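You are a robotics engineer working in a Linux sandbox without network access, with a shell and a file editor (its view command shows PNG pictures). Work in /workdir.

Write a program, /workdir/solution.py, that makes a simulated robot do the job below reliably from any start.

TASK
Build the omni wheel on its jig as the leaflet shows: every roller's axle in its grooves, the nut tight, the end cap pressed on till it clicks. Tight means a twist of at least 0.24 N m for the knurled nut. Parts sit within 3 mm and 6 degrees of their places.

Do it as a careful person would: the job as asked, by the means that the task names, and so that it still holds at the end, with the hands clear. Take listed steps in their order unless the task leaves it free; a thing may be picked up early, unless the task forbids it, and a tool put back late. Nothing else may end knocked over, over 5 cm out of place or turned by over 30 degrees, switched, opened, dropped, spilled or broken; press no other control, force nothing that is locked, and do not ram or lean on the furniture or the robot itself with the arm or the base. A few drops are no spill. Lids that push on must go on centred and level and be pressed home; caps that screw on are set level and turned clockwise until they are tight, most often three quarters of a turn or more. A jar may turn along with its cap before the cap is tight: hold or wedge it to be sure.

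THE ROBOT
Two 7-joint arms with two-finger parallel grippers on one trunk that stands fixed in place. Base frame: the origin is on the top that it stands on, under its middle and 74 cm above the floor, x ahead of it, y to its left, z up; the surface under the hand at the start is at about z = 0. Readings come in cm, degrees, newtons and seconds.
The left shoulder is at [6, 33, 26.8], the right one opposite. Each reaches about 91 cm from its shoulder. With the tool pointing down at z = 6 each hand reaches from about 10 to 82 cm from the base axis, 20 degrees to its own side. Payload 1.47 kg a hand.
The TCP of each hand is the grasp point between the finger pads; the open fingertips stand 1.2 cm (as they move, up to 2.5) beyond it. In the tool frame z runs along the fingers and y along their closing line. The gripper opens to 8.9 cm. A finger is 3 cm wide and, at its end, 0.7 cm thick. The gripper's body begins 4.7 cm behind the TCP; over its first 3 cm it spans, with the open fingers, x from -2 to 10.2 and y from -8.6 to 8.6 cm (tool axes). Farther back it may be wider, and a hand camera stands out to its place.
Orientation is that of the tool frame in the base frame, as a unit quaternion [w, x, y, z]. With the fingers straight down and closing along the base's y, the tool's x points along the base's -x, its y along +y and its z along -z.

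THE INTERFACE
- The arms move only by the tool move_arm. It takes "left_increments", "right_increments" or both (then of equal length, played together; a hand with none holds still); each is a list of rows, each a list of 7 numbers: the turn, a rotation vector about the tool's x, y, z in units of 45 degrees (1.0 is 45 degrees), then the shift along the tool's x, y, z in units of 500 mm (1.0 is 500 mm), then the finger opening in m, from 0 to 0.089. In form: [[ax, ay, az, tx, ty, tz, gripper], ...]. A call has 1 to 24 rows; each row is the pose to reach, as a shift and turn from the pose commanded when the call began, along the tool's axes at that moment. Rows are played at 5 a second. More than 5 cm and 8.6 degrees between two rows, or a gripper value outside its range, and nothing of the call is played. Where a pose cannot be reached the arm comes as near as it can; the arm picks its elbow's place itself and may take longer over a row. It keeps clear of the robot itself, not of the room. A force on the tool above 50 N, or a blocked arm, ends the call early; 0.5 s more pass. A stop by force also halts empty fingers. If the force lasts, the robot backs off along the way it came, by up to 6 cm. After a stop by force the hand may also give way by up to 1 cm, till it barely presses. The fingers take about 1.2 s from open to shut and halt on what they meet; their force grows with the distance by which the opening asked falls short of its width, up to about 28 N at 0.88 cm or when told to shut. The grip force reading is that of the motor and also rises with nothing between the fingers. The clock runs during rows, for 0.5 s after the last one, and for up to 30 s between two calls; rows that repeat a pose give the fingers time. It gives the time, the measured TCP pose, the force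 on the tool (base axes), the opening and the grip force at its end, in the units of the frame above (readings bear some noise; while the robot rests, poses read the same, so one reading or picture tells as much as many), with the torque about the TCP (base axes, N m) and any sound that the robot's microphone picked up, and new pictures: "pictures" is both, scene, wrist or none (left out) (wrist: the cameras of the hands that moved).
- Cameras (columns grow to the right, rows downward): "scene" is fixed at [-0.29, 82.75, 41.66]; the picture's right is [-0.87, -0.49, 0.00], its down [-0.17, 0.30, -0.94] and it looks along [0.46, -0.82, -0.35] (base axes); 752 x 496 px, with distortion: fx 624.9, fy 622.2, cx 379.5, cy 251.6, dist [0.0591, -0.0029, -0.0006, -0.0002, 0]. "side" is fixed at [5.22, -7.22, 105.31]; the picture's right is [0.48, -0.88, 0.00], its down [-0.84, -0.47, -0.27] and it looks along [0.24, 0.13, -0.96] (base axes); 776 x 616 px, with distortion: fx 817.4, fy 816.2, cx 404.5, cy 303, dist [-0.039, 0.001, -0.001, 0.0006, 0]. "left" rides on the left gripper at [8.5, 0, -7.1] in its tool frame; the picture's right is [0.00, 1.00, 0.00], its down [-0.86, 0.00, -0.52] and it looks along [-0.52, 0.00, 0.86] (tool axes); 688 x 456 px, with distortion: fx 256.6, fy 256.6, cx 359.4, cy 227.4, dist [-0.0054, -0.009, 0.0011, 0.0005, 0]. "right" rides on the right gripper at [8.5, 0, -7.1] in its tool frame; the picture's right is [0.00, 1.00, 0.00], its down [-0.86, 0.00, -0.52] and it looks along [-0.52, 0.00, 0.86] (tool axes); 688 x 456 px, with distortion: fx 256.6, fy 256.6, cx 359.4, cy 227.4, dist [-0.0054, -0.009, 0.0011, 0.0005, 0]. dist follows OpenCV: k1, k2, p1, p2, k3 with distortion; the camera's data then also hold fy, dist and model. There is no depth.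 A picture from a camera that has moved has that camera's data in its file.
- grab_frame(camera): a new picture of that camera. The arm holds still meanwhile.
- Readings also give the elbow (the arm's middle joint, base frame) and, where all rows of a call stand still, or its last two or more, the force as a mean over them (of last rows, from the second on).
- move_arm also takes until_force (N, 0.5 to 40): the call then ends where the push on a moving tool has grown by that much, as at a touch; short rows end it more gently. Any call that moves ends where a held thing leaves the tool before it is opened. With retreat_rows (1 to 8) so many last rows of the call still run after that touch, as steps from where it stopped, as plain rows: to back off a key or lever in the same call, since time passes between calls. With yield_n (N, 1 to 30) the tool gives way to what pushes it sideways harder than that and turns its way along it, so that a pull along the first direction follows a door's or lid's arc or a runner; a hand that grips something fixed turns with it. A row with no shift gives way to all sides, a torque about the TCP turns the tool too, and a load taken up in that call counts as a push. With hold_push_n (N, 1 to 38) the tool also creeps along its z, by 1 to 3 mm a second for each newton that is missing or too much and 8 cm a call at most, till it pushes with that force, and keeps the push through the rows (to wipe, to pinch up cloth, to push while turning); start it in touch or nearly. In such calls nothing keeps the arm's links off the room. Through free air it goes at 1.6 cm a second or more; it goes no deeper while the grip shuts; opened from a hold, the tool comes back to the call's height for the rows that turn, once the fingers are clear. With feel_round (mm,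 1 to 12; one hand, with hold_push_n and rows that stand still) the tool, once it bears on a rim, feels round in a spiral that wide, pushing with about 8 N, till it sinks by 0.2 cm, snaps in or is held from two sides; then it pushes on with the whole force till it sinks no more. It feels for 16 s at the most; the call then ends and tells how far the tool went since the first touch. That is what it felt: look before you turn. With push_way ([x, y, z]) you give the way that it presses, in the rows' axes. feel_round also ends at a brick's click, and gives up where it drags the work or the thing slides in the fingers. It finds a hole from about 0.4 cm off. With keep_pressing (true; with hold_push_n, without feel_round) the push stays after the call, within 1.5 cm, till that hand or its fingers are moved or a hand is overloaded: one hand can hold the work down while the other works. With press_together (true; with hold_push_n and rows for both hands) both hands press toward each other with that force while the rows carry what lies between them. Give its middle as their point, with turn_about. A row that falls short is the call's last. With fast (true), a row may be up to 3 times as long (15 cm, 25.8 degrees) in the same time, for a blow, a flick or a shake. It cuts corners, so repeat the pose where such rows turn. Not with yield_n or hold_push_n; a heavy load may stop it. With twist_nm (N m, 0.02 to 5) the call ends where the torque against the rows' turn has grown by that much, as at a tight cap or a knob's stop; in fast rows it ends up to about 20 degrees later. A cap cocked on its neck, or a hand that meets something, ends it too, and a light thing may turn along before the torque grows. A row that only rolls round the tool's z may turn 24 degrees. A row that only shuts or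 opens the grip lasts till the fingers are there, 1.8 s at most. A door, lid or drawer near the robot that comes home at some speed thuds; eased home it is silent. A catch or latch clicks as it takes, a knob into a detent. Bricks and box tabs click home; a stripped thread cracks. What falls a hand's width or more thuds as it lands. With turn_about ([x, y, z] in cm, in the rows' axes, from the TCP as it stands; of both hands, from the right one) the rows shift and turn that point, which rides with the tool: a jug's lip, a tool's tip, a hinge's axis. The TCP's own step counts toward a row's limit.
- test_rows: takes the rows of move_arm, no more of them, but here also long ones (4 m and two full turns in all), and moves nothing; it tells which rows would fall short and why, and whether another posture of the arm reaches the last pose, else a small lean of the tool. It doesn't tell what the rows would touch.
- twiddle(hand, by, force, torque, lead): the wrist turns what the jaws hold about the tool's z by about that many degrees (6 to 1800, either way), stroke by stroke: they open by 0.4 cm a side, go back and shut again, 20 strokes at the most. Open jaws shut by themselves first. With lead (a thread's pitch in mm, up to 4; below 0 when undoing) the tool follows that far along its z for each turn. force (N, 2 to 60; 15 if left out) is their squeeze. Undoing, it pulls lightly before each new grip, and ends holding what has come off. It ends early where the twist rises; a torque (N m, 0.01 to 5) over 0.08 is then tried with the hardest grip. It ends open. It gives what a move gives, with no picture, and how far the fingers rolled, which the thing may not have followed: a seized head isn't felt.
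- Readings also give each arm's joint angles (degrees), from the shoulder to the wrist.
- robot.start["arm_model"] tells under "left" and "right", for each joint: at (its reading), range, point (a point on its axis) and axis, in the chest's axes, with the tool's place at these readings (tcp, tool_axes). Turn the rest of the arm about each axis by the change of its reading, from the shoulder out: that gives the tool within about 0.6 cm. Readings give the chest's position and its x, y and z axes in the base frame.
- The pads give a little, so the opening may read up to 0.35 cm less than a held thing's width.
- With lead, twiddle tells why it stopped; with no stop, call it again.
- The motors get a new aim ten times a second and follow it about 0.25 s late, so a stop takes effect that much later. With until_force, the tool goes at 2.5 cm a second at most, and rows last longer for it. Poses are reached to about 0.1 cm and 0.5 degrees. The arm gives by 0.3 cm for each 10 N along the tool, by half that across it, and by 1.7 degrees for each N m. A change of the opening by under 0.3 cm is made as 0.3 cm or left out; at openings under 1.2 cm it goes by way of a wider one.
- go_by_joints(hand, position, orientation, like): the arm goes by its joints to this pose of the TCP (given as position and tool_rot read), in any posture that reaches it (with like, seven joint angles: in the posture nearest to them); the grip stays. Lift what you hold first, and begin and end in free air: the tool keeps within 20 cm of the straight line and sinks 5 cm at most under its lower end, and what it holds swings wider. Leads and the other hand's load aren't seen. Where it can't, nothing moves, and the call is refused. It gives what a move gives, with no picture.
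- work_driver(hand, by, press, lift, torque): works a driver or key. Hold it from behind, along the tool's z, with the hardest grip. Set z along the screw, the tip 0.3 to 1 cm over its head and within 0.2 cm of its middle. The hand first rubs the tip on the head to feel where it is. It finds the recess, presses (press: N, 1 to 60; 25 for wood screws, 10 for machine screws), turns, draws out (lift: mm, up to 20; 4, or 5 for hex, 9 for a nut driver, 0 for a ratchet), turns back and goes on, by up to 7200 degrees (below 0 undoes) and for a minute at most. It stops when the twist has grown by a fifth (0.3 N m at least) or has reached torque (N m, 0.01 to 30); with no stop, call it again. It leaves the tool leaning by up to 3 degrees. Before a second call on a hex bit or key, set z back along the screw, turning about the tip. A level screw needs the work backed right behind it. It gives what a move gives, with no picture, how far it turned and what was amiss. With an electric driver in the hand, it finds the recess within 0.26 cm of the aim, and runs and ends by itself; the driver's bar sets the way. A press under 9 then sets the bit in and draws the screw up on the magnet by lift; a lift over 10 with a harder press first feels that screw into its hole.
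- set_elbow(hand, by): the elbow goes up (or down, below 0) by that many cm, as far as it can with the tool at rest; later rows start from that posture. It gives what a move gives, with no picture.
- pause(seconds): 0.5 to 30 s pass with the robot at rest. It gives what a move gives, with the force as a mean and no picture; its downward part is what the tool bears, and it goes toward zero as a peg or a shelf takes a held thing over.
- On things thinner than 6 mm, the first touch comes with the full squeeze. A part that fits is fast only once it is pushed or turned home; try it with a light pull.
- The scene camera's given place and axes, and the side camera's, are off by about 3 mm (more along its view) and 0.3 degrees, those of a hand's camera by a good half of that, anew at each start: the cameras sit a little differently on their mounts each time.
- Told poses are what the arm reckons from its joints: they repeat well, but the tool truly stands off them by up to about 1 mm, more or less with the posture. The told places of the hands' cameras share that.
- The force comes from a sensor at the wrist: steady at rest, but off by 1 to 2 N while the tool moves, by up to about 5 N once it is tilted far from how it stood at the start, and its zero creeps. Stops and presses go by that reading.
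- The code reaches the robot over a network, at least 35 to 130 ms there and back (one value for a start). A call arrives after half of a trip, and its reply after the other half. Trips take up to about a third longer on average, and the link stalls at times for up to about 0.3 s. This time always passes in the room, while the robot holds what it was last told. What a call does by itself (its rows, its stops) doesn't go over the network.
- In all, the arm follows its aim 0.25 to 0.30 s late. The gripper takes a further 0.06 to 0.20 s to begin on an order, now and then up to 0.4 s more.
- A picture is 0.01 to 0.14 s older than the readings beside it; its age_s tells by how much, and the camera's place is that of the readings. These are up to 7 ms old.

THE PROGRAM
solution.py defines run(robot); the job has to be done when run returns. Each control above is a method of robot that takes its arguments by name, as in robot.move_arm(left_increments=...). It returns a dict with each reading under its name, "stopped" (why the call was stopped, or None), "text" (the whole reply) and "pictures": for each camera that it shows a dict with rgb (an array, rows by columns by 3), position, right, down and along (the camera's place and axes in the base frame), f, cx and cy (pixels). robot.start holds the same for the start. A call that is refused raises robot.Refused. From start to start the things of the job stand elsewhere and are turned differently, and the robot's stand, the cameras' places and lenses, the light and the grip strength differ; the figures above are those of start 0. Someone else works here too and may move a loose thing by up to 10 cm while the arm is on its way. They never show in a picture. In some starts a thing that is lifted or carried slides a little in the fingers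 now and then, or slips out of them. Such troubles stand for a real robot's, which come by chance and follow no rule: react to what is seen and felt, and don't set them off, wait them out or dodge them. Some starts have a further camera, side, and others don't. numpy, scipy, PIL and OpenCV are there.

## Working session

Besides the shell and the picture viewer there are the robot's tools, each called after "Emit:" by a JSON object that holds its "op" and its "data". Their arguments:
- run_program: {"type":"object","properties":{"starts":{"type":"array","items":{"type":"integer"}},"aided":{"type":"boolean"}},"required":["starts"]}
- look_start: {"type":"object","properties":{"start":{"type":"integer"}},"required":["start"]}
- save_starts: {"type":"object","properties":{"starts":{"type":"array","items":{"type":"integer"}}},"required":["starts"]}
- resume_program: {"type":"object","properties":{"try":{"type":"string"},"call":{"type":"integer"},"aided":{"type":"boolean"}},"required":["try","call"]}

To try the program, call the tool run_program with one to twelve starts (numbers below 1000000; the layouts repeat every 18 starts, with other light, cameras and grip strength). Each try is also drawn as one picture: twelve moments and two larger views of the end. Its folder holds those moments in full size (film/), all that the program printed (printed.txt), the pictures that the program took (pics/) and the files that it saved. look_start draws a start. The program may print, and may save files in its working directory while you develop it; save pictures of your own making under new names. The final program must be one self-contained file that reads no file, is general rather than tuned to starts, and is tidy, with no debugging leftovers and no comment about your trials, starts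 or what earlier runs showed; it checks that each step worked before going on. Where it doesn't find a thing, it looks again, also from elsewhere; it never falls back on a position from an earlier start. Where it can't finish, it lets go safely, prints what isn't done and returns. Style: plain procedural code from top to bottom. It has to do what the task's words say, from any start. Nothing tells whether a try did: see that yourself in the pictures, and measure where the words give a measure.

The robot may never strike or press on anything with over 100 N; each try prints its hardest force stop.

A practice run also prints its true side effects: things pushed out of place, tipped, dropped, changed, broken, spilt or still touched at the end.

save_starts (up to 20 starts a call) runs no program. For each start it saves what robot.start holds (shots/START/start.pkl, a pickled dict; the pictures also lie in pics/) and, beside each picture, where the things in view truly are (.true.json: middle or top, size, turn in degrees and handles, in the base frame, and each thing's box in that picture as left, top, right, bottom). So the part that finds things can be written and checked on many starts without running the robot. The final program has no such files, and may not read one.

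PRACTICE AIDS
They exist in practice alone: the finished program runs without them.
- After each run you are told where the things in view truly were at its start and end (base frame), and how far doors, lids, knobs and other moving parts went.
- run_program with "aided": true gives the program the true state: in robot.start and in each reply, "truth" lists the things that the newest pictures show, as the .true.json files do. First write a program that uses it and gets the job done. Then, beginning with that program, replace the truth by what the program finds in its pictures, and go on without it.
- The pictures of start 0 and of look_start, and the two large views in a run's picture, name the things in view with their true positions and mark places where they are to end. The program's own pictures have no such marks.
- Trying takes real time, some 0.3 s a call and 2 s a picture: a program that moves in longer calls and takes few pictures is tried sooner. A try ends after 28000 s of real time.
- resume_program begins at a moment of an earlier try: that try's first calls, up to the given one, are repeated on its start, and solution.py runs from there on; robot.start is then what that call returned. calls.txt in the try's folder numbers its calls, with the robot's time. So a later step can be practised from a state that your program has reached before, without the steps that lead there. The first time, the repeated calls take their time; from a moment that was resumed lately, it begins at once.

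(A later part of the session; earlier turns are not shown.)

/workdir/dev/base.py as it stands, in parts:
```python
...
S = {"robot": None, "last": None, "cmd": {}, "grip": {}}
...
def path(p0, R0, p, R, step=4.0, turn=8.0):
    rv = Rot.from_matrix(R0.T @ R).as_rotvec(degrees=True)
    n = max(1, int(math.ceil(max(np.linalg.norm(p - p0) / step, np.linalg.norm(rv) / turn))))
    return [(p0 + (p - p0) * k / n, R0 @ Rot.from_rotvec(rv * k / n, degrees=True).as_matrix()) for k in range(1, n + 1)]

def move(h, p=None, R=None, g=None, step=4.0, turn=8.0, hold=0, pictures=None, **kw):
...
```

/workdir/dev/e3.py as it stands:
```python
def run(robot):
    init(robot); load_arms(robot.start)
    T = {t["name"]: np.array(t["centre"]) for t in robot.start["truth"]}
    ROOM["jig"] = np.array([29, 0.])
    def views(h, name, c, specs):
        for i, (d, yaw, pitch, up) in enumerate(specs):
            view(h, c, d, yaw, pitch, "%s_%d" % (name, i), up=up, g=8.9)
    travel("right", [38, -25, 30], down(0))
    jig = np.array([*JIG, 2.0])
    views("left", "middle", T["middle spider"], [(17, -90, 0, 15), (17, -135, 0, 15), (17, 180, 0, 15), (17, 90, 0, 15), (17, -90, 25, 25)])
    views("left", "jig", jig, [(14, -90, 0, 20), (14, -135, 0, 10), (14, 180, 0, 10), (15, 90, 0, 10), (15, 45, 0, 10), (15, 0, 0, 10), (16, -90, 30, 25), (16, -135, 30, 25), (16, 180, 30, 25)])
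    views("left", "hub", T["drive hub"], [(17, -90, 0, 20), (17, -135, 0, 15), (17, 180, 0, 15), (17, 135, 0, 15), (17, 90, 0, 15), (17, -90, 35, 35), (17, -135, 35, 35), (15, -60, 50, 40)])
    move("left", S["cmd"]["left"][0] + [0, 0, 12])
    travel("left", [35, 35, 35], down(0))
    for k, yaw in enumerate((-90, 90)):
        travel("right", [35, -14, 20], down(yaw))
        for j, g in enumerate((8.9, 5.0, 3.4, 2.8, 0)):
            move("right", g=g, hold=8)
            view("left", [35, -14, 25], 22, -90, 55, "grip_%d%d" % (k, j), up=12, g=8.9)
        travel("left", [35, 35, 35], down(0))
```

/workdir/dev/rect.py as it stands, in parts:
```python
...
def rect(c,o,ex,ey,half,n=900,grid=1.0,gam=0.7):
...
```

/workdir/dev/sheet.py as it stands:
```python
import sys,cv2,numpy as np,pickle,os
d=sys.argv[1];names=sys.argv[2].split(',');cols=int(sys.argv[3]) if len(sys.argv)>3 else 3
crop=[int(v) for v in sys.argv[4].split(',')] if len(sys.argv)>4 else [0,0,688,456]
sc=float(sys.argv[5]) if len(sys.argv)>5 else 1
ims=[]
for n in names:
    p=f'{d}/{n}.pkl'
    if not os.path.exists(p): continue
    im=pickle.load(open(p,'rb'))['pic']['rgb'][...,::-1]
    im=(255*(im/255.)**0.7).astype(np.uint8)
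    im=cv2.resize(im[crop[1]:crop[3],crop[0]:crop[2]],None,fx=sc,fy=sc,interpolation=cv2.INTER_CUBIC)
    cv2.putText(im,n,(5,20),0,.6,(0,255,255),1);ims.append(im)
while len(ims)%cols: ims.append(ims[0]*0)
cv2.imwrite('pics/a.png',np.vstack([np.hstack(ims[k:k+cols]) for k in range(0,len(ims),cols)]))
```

View /workdir/pics/a.png

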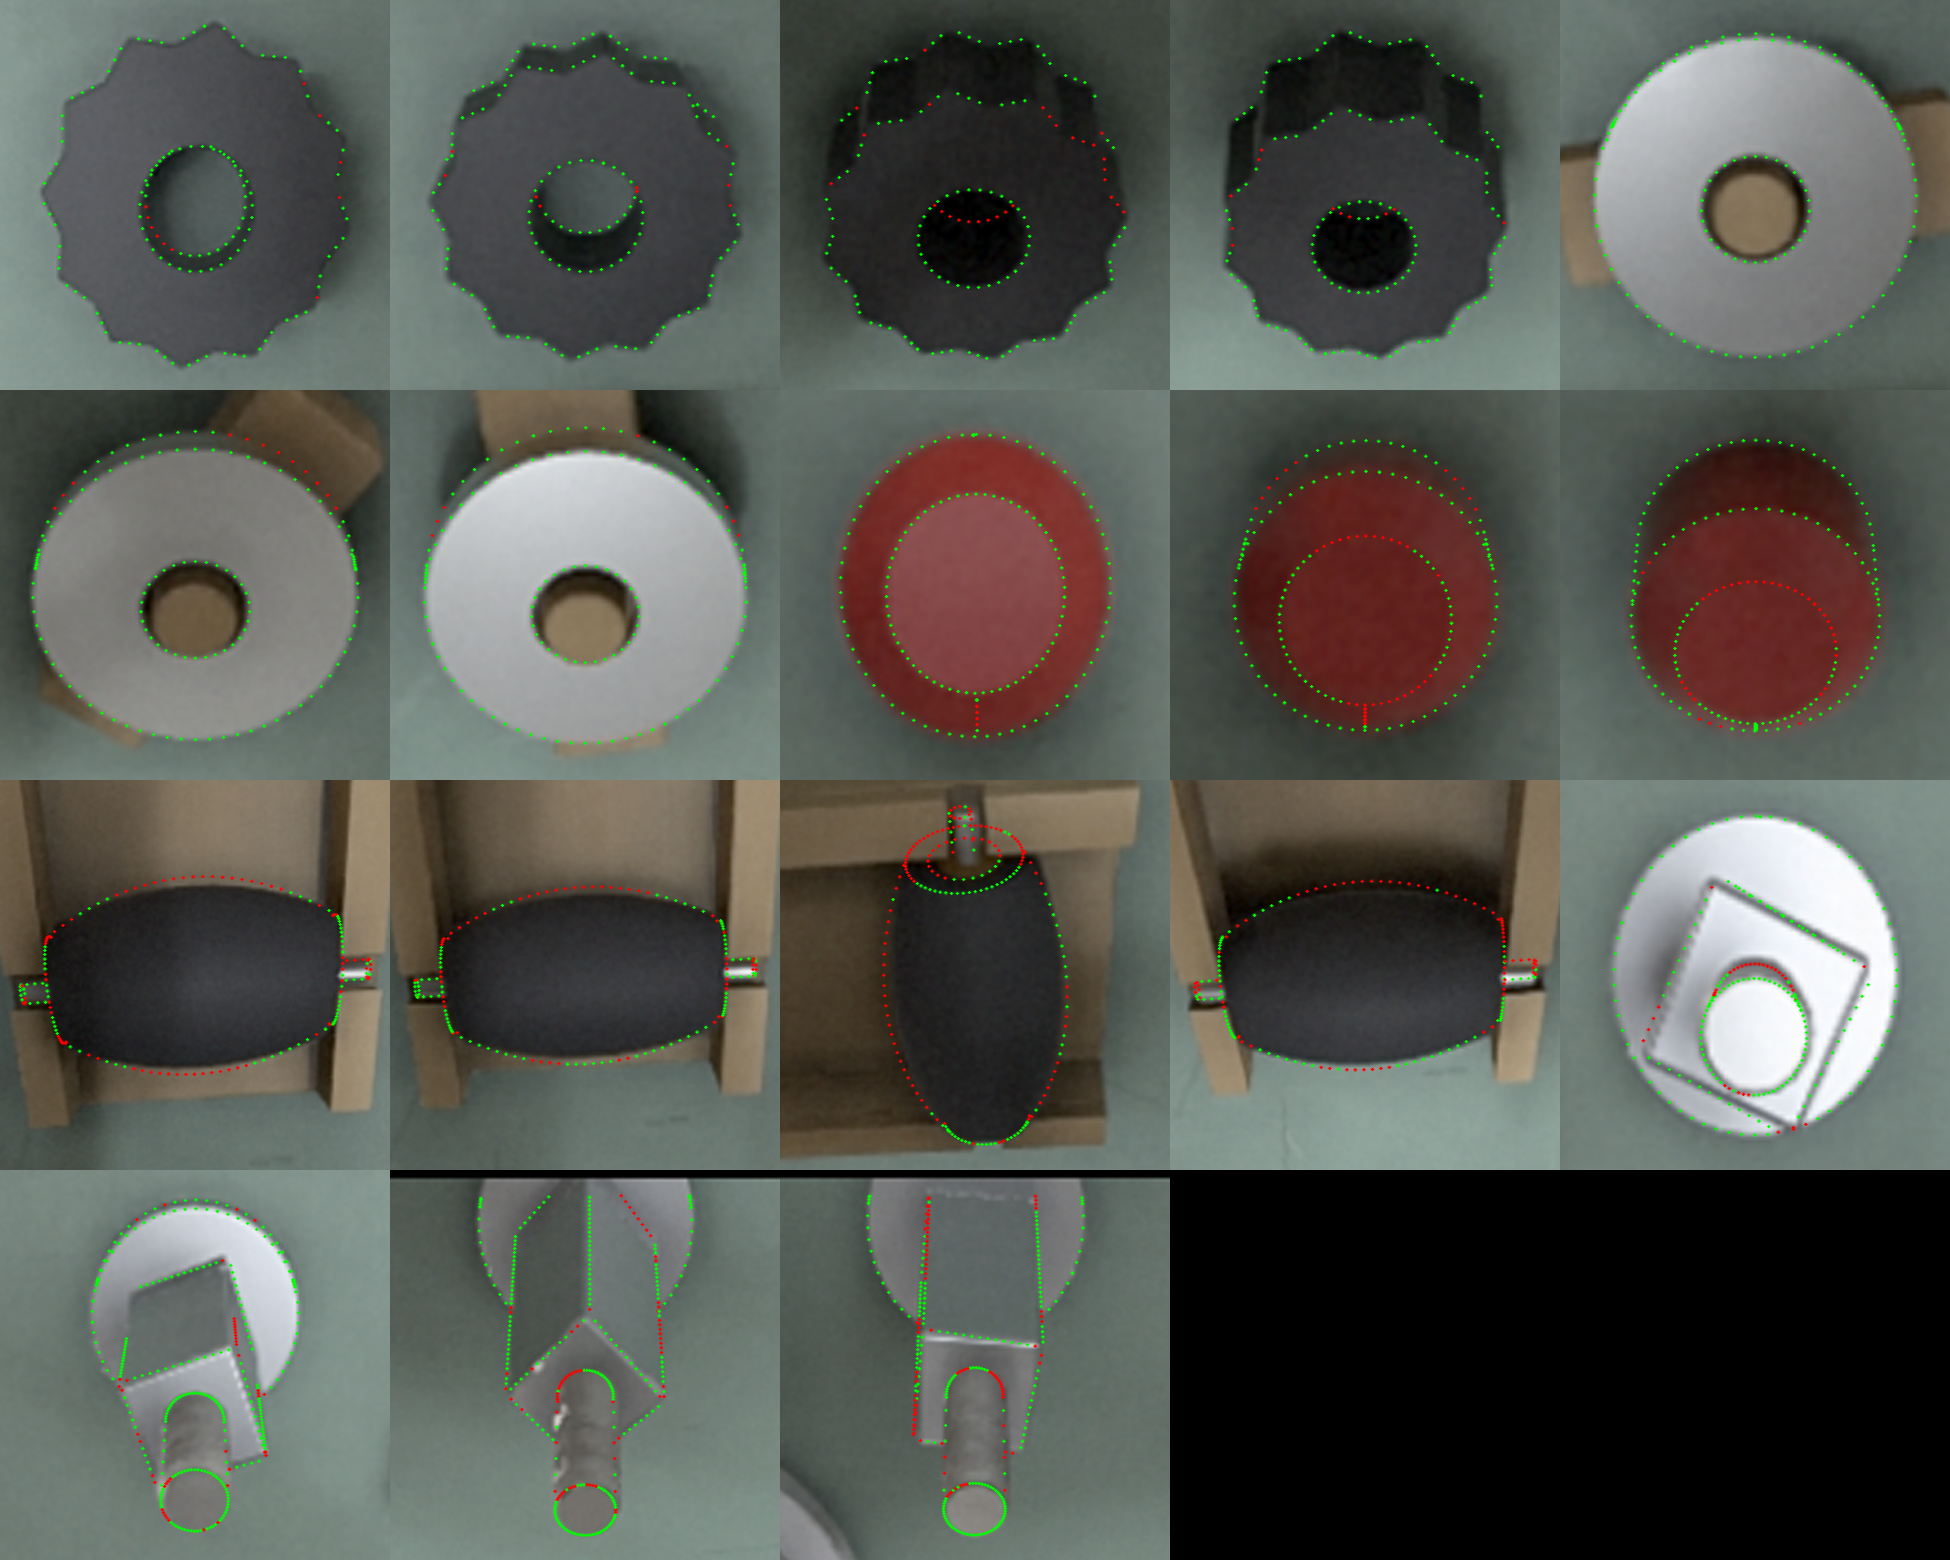

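View /workdir/pics/b.png

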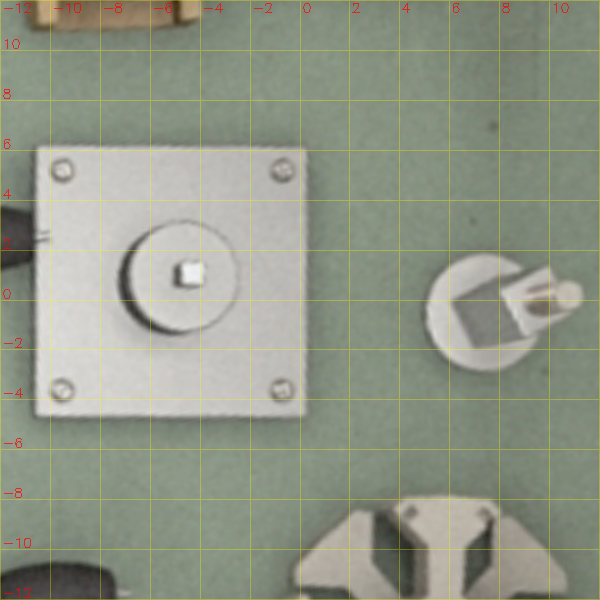

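```bash
cd /workdir; python3 - <<'EOF'
s=open('dev/e3.py').read()
s=s.replace('np.array([29, 0.])','np.array([23.8, 0.7])').replace('*JIG','23.8, 0.7')
s=s.replace('''    move("left", S["cmd"]["left"][0] + [0, 0, 12])''','''    ro = [t for t in robot.start["truth"] if t["name"] == "roller"]
    print(ro)
    c = np.array(min(ro, key=lambda t: t["centre"][1])["centre"])
    views("left", "roller", c, [(13, -90, 0, 20), (13, -135, 0, 15), (14, -45, 0, 15), (14, -60, 30, 25), (14, -100, 30, 25)])
    views("left", "nut", T["knurled nut"], [(13, -90, 0, 20), (13, -135, 0, 15), (13, 180, 0, 15), (14, 90, 0, 15), (14, -90, 30, 25)])
    views("left", "washer", T["clamp washer"], [(13, -90, 0, 20), (13, -135, 0, 15), (13, 180, 0, 15), (14, 90, 0, 15), (14, -90, 30, 25)])
    move("left", S["cmd"]["left"][0] + [0, 0, 12])''')
s=s.replace('[35, -14, 20]','[30, -14, 20]').replace('[35, -14, 25]','[30, -14, 25]')
open('dev/e3.py','w').write(s)
EOF
cat dev/base.py dev/kin.py dev/e3.py > solution.py
```

```text
(no output)
```

Emit:
{"op": "run_program", "data": {"starts": [13], "aided": true}}

```text
start 13: the program ran to its end; ended at 238 s after 183 calls; force stops 0; side effects: none; picture: runs/005_start13/film.png
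truly, at the start (base frame, cm): drive hub middle [36.6, -0.7, 4.5], turned -62.0 degrees; inner spider middle [5.9, -16.6, 0.8], turned 46.0 degrees; middle spider middle [34.2, -14.2, 1.5], turned -91.0 degrees; outer spider middle [43.4, -31.9, 0.5], turned -126.0 degrees; clamp washer middle [39.1, 17.1, 1.2], turned -74.0 degrees; roller middle [21.0, 26.7, 2.0], turned -88.0 degrees; roller middle [21.2, 22.1, 2.0], turned -88.0 degrees; roller middle [12.2, 7.2, 1.4], turned -101.0 degrees; roller middle [21.5, 12.9, 2.0], turned -88.0 degrees; roller middle [30.9, 28.7, 2.0], turned -93.0 degrees; roller middle [9.0, 18.9, 1.4], turned 137.0 degrees; roller middle [16.0, 2.1, 1.4], turned 91.0 degrees; roller middle [19.2, -12.1, 1.4], turned -87.0 degrees; knurled nut middle [40.2, 29.9, 0.7], turned -126.0 degrees; end cap middle [9.3, -2.9, 0.8], turned -63.0 degrees; washer rest middle [39.1, 17.1, 0.9], turned -74.0 degrees
truly, at the end (base frame, cm): drive hub middle [37.7, 6.7, 4.5], turned -67.0 degrees; inner spider middle [5.9, -16.6, 0.8], turned 46.0 degrees; middle spider middle [34.2, -14.2, 1.5], turned -91.0 degrees; outer spider middle [43.4, -31.9, 0.5], turned -126.0 degrees; clamp washer middle [39.1, 17.1, 1.2], turned -74.0 degrees; roller middle [21.0, 26.7, 2.0], turned -88.0 degrees; roller middle [21.2, 22.1, 2.0], turned -88.0 degrees; roller middle [12.2, 7.2, 1.4], turned -101.0 degrees; roller middle [21.5, 12.9, 2.0], turned -88.0 degrees; roller middle [30.9, 28.7, 2.0], turned -93.0 degrees; roller middle [9.0, 18.9, 1.4], turned 137.0 degrees; roller middle [16.0, 2.1, 1.4], turned 91.0 degrees; roller middle [19.2, -12.1, 1.4], turned -87.0 degrees; knurled nut middle [40.2, 29.9, 0.7], turned -126.0 degrees; end cap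 middle [9.3, -2.9, 0.8], turned -63.0 degrees; leaflet middle [53.4, 0.5, 13.3], turned -90.0 degrees
02 -0.02] t 3.8 [ -4. -16.  -3. 148.  35.  57.  61.] 
   travel left [39.1 11.1 16. ] cost 3 clear 9.1 dq 3.8 dp [ 0.03 -0.07 -0.02] t 2.1 [ 33.  -9.   0. 138.   0.  50. 123.] 
   travel left [35.7 13.7 16. ] cost 1 clear 10.4 dq 0.2 dp [ 0.03 -0.   -0.01] t 1.8 [ 33. -17.   0. 146.   0.  51.  78.] 
   travel left [34.2 17.1 16. ] cost 1 clear 10.6 dq 0.4 dp [ 0.05  0.05 -0.01] t 1.8 [ 28. -24.   1. 152.   1.  52.  29.] 
   travel left [39.1 21.7 16. ] cost 3 clear 10.4 dq 1.0 dp [ 0.04 -0.01 -0.01] t 2.8 [ 18. -18.   1. 147.   0.  51. -72.] 
   travel left [39.1 14.5 16. ] cost 6 clear 8.9 dq 0.9 dp [0.04 0.   0.  ] t 3.7 [ 19. -16.  -2. 150.  42.  45.  77.] 
   travel left [35. 35. 35.] cost 6 clear 10.6 dq 0.4 dp [ 0.03 -0.04  0.05] t 2.3 [-35. -40.  20. 129.  13.  89. 161.] 
   travel right [ 30. -14.  20.] cost 3 clear 7.2 dq 0.2 dp [-0.03  0.04  0.02] t 2.9 [ 38. -31.  -0. 150.  -0.  61. -52.] 
   travel left [30.  -3.5 33.9] cost 53 clear 1.2 dq 0.7 dp [-0.01 -0.01 -0.  ] t 2.4 [ 43. -33.   1. 146.  64.  42.  93.] 
   travel left [30.  -3.5 33.9] cost 47 clear 1.2 dq 0.8 dp [0.01 0.02 0.01] t 0.9 [ 43. -33.   1. 146.  64.  42.  93.] 
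   travel left [30.  -3.5 33.9] cost 47 clear 1.2 dq 0.8 dp [0.01 0.02 0.01] t 0.8 [ 43. -33.   1. 146.  64.  42.  93.] 
   travel left [30.  -3.5 33.9] cost 47 clear 1.2 dq 0.8 dp [0.01 0.02 0.01] t 0.9 [ 43. -33.   1. 146.  64.  42.  93.] 
   travel left [30.  -3.5 33.9] cost 47 clear 1.2 dq 0.8 dp [0.01 0.02 0.01] t 0.8 [ 43. -33.   1. 146.  64.  42.  93.] 
   travel left [35. 35. 35.] cost 7 clear 1.3 dq 0.3 dp [0.02 0.04 0.05] t 2.4 [-35. -40.  20. 129.  13.  89. 161.] 
   travel right [ 30. -14.  20.] cost 4 clear 7.9 dq 3.1 dp [-0.01  0.01 -0.03] t 4.4 [ 38. -31.   0. 150.   0.  61. 128.] 
   travel left [30.  -3.5 33.9] cost 33 clear 2.2 dq 1.1 dp [-0.04 -0.01  0.01] t 2.3 [ 43. -33.   1. 146.  64.  42.  93.] 
   travel left [30.  -3.5 33.9] cost 27 clear 2.2 dq 1.1 dp [-0.02  0.02  0.02] t 0.9 [ 43. -33.   1. 146.  64.  42.  93.] 
   travel left [30.  -3.5 33.9] cost 28 clear 2.2 dq 1.1 dp [-0.02  0.02  0.02] t 0.9 [ 43. -33.   1. 146.  64.  42.  93.] 
   travel left [30.  -3.5 33.9] cost 28 clear 2.2 dq 1.1 dp [-0.02  0.02  0.02] t 0.9 [ 43. -33.   1. 146.  64.  42.  93.] 
   travel left [30.  -3.5 33.9] cost 28 clear 2.2 dq 1.1 dp [-0.02  0.02  0.02] t 0.9 [ 43. -33.   1. 146.  64.  42.  93.] 
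   travel left [35. 35. 35.] cost 7 clear 2.2 dq 0.3 dp [0.01 0.02 0.01] t 2.5 [-35. -40.  20. 129.  13.  89. 161.]
```

```bash
cd /workdir; cat > dev/g1.py <<'EOF'
import sys;sys.path.insert(0,'dev')
from rect import *
d='runs/005_start13/'
ims=[]
for n in ['00','01','02','03','04','13']:
    k=pickle.load(open(d+f'grip_{n}.pkl','rb'));p=np.array(k['last']['right_position']);print(p,k['last']['right_width'])
    ims.append(rect(k['pic'],p+[0,0,4],[1,0,0],[0,0,1],9,660,1,0.5))
cv2.imwrite('pics/b.png',np.vstack([np.hstack(ims[:3]),np.hstack(ims[3:])]))
EOF
python3 dev/g1.py; python3 dev/sheet.py runs/005_start13 hub_0,hub_1,hub_2,hub_3,hub_4,hub_5,hub_6,hub_7 4 200,0,520,300 1.5
```

```text
[ 30.   -13.98  20.  ] 8.88
[ 30.   -13.98  20.  ] 4.99
[ 29.99 -13.98  19.99] 3.4
[ 29.99 -13.98  19.99] 2.81
[ 29.99 -13.98  19.99] 0.0
[ 29.99 -14.    20.05] 2.81
```

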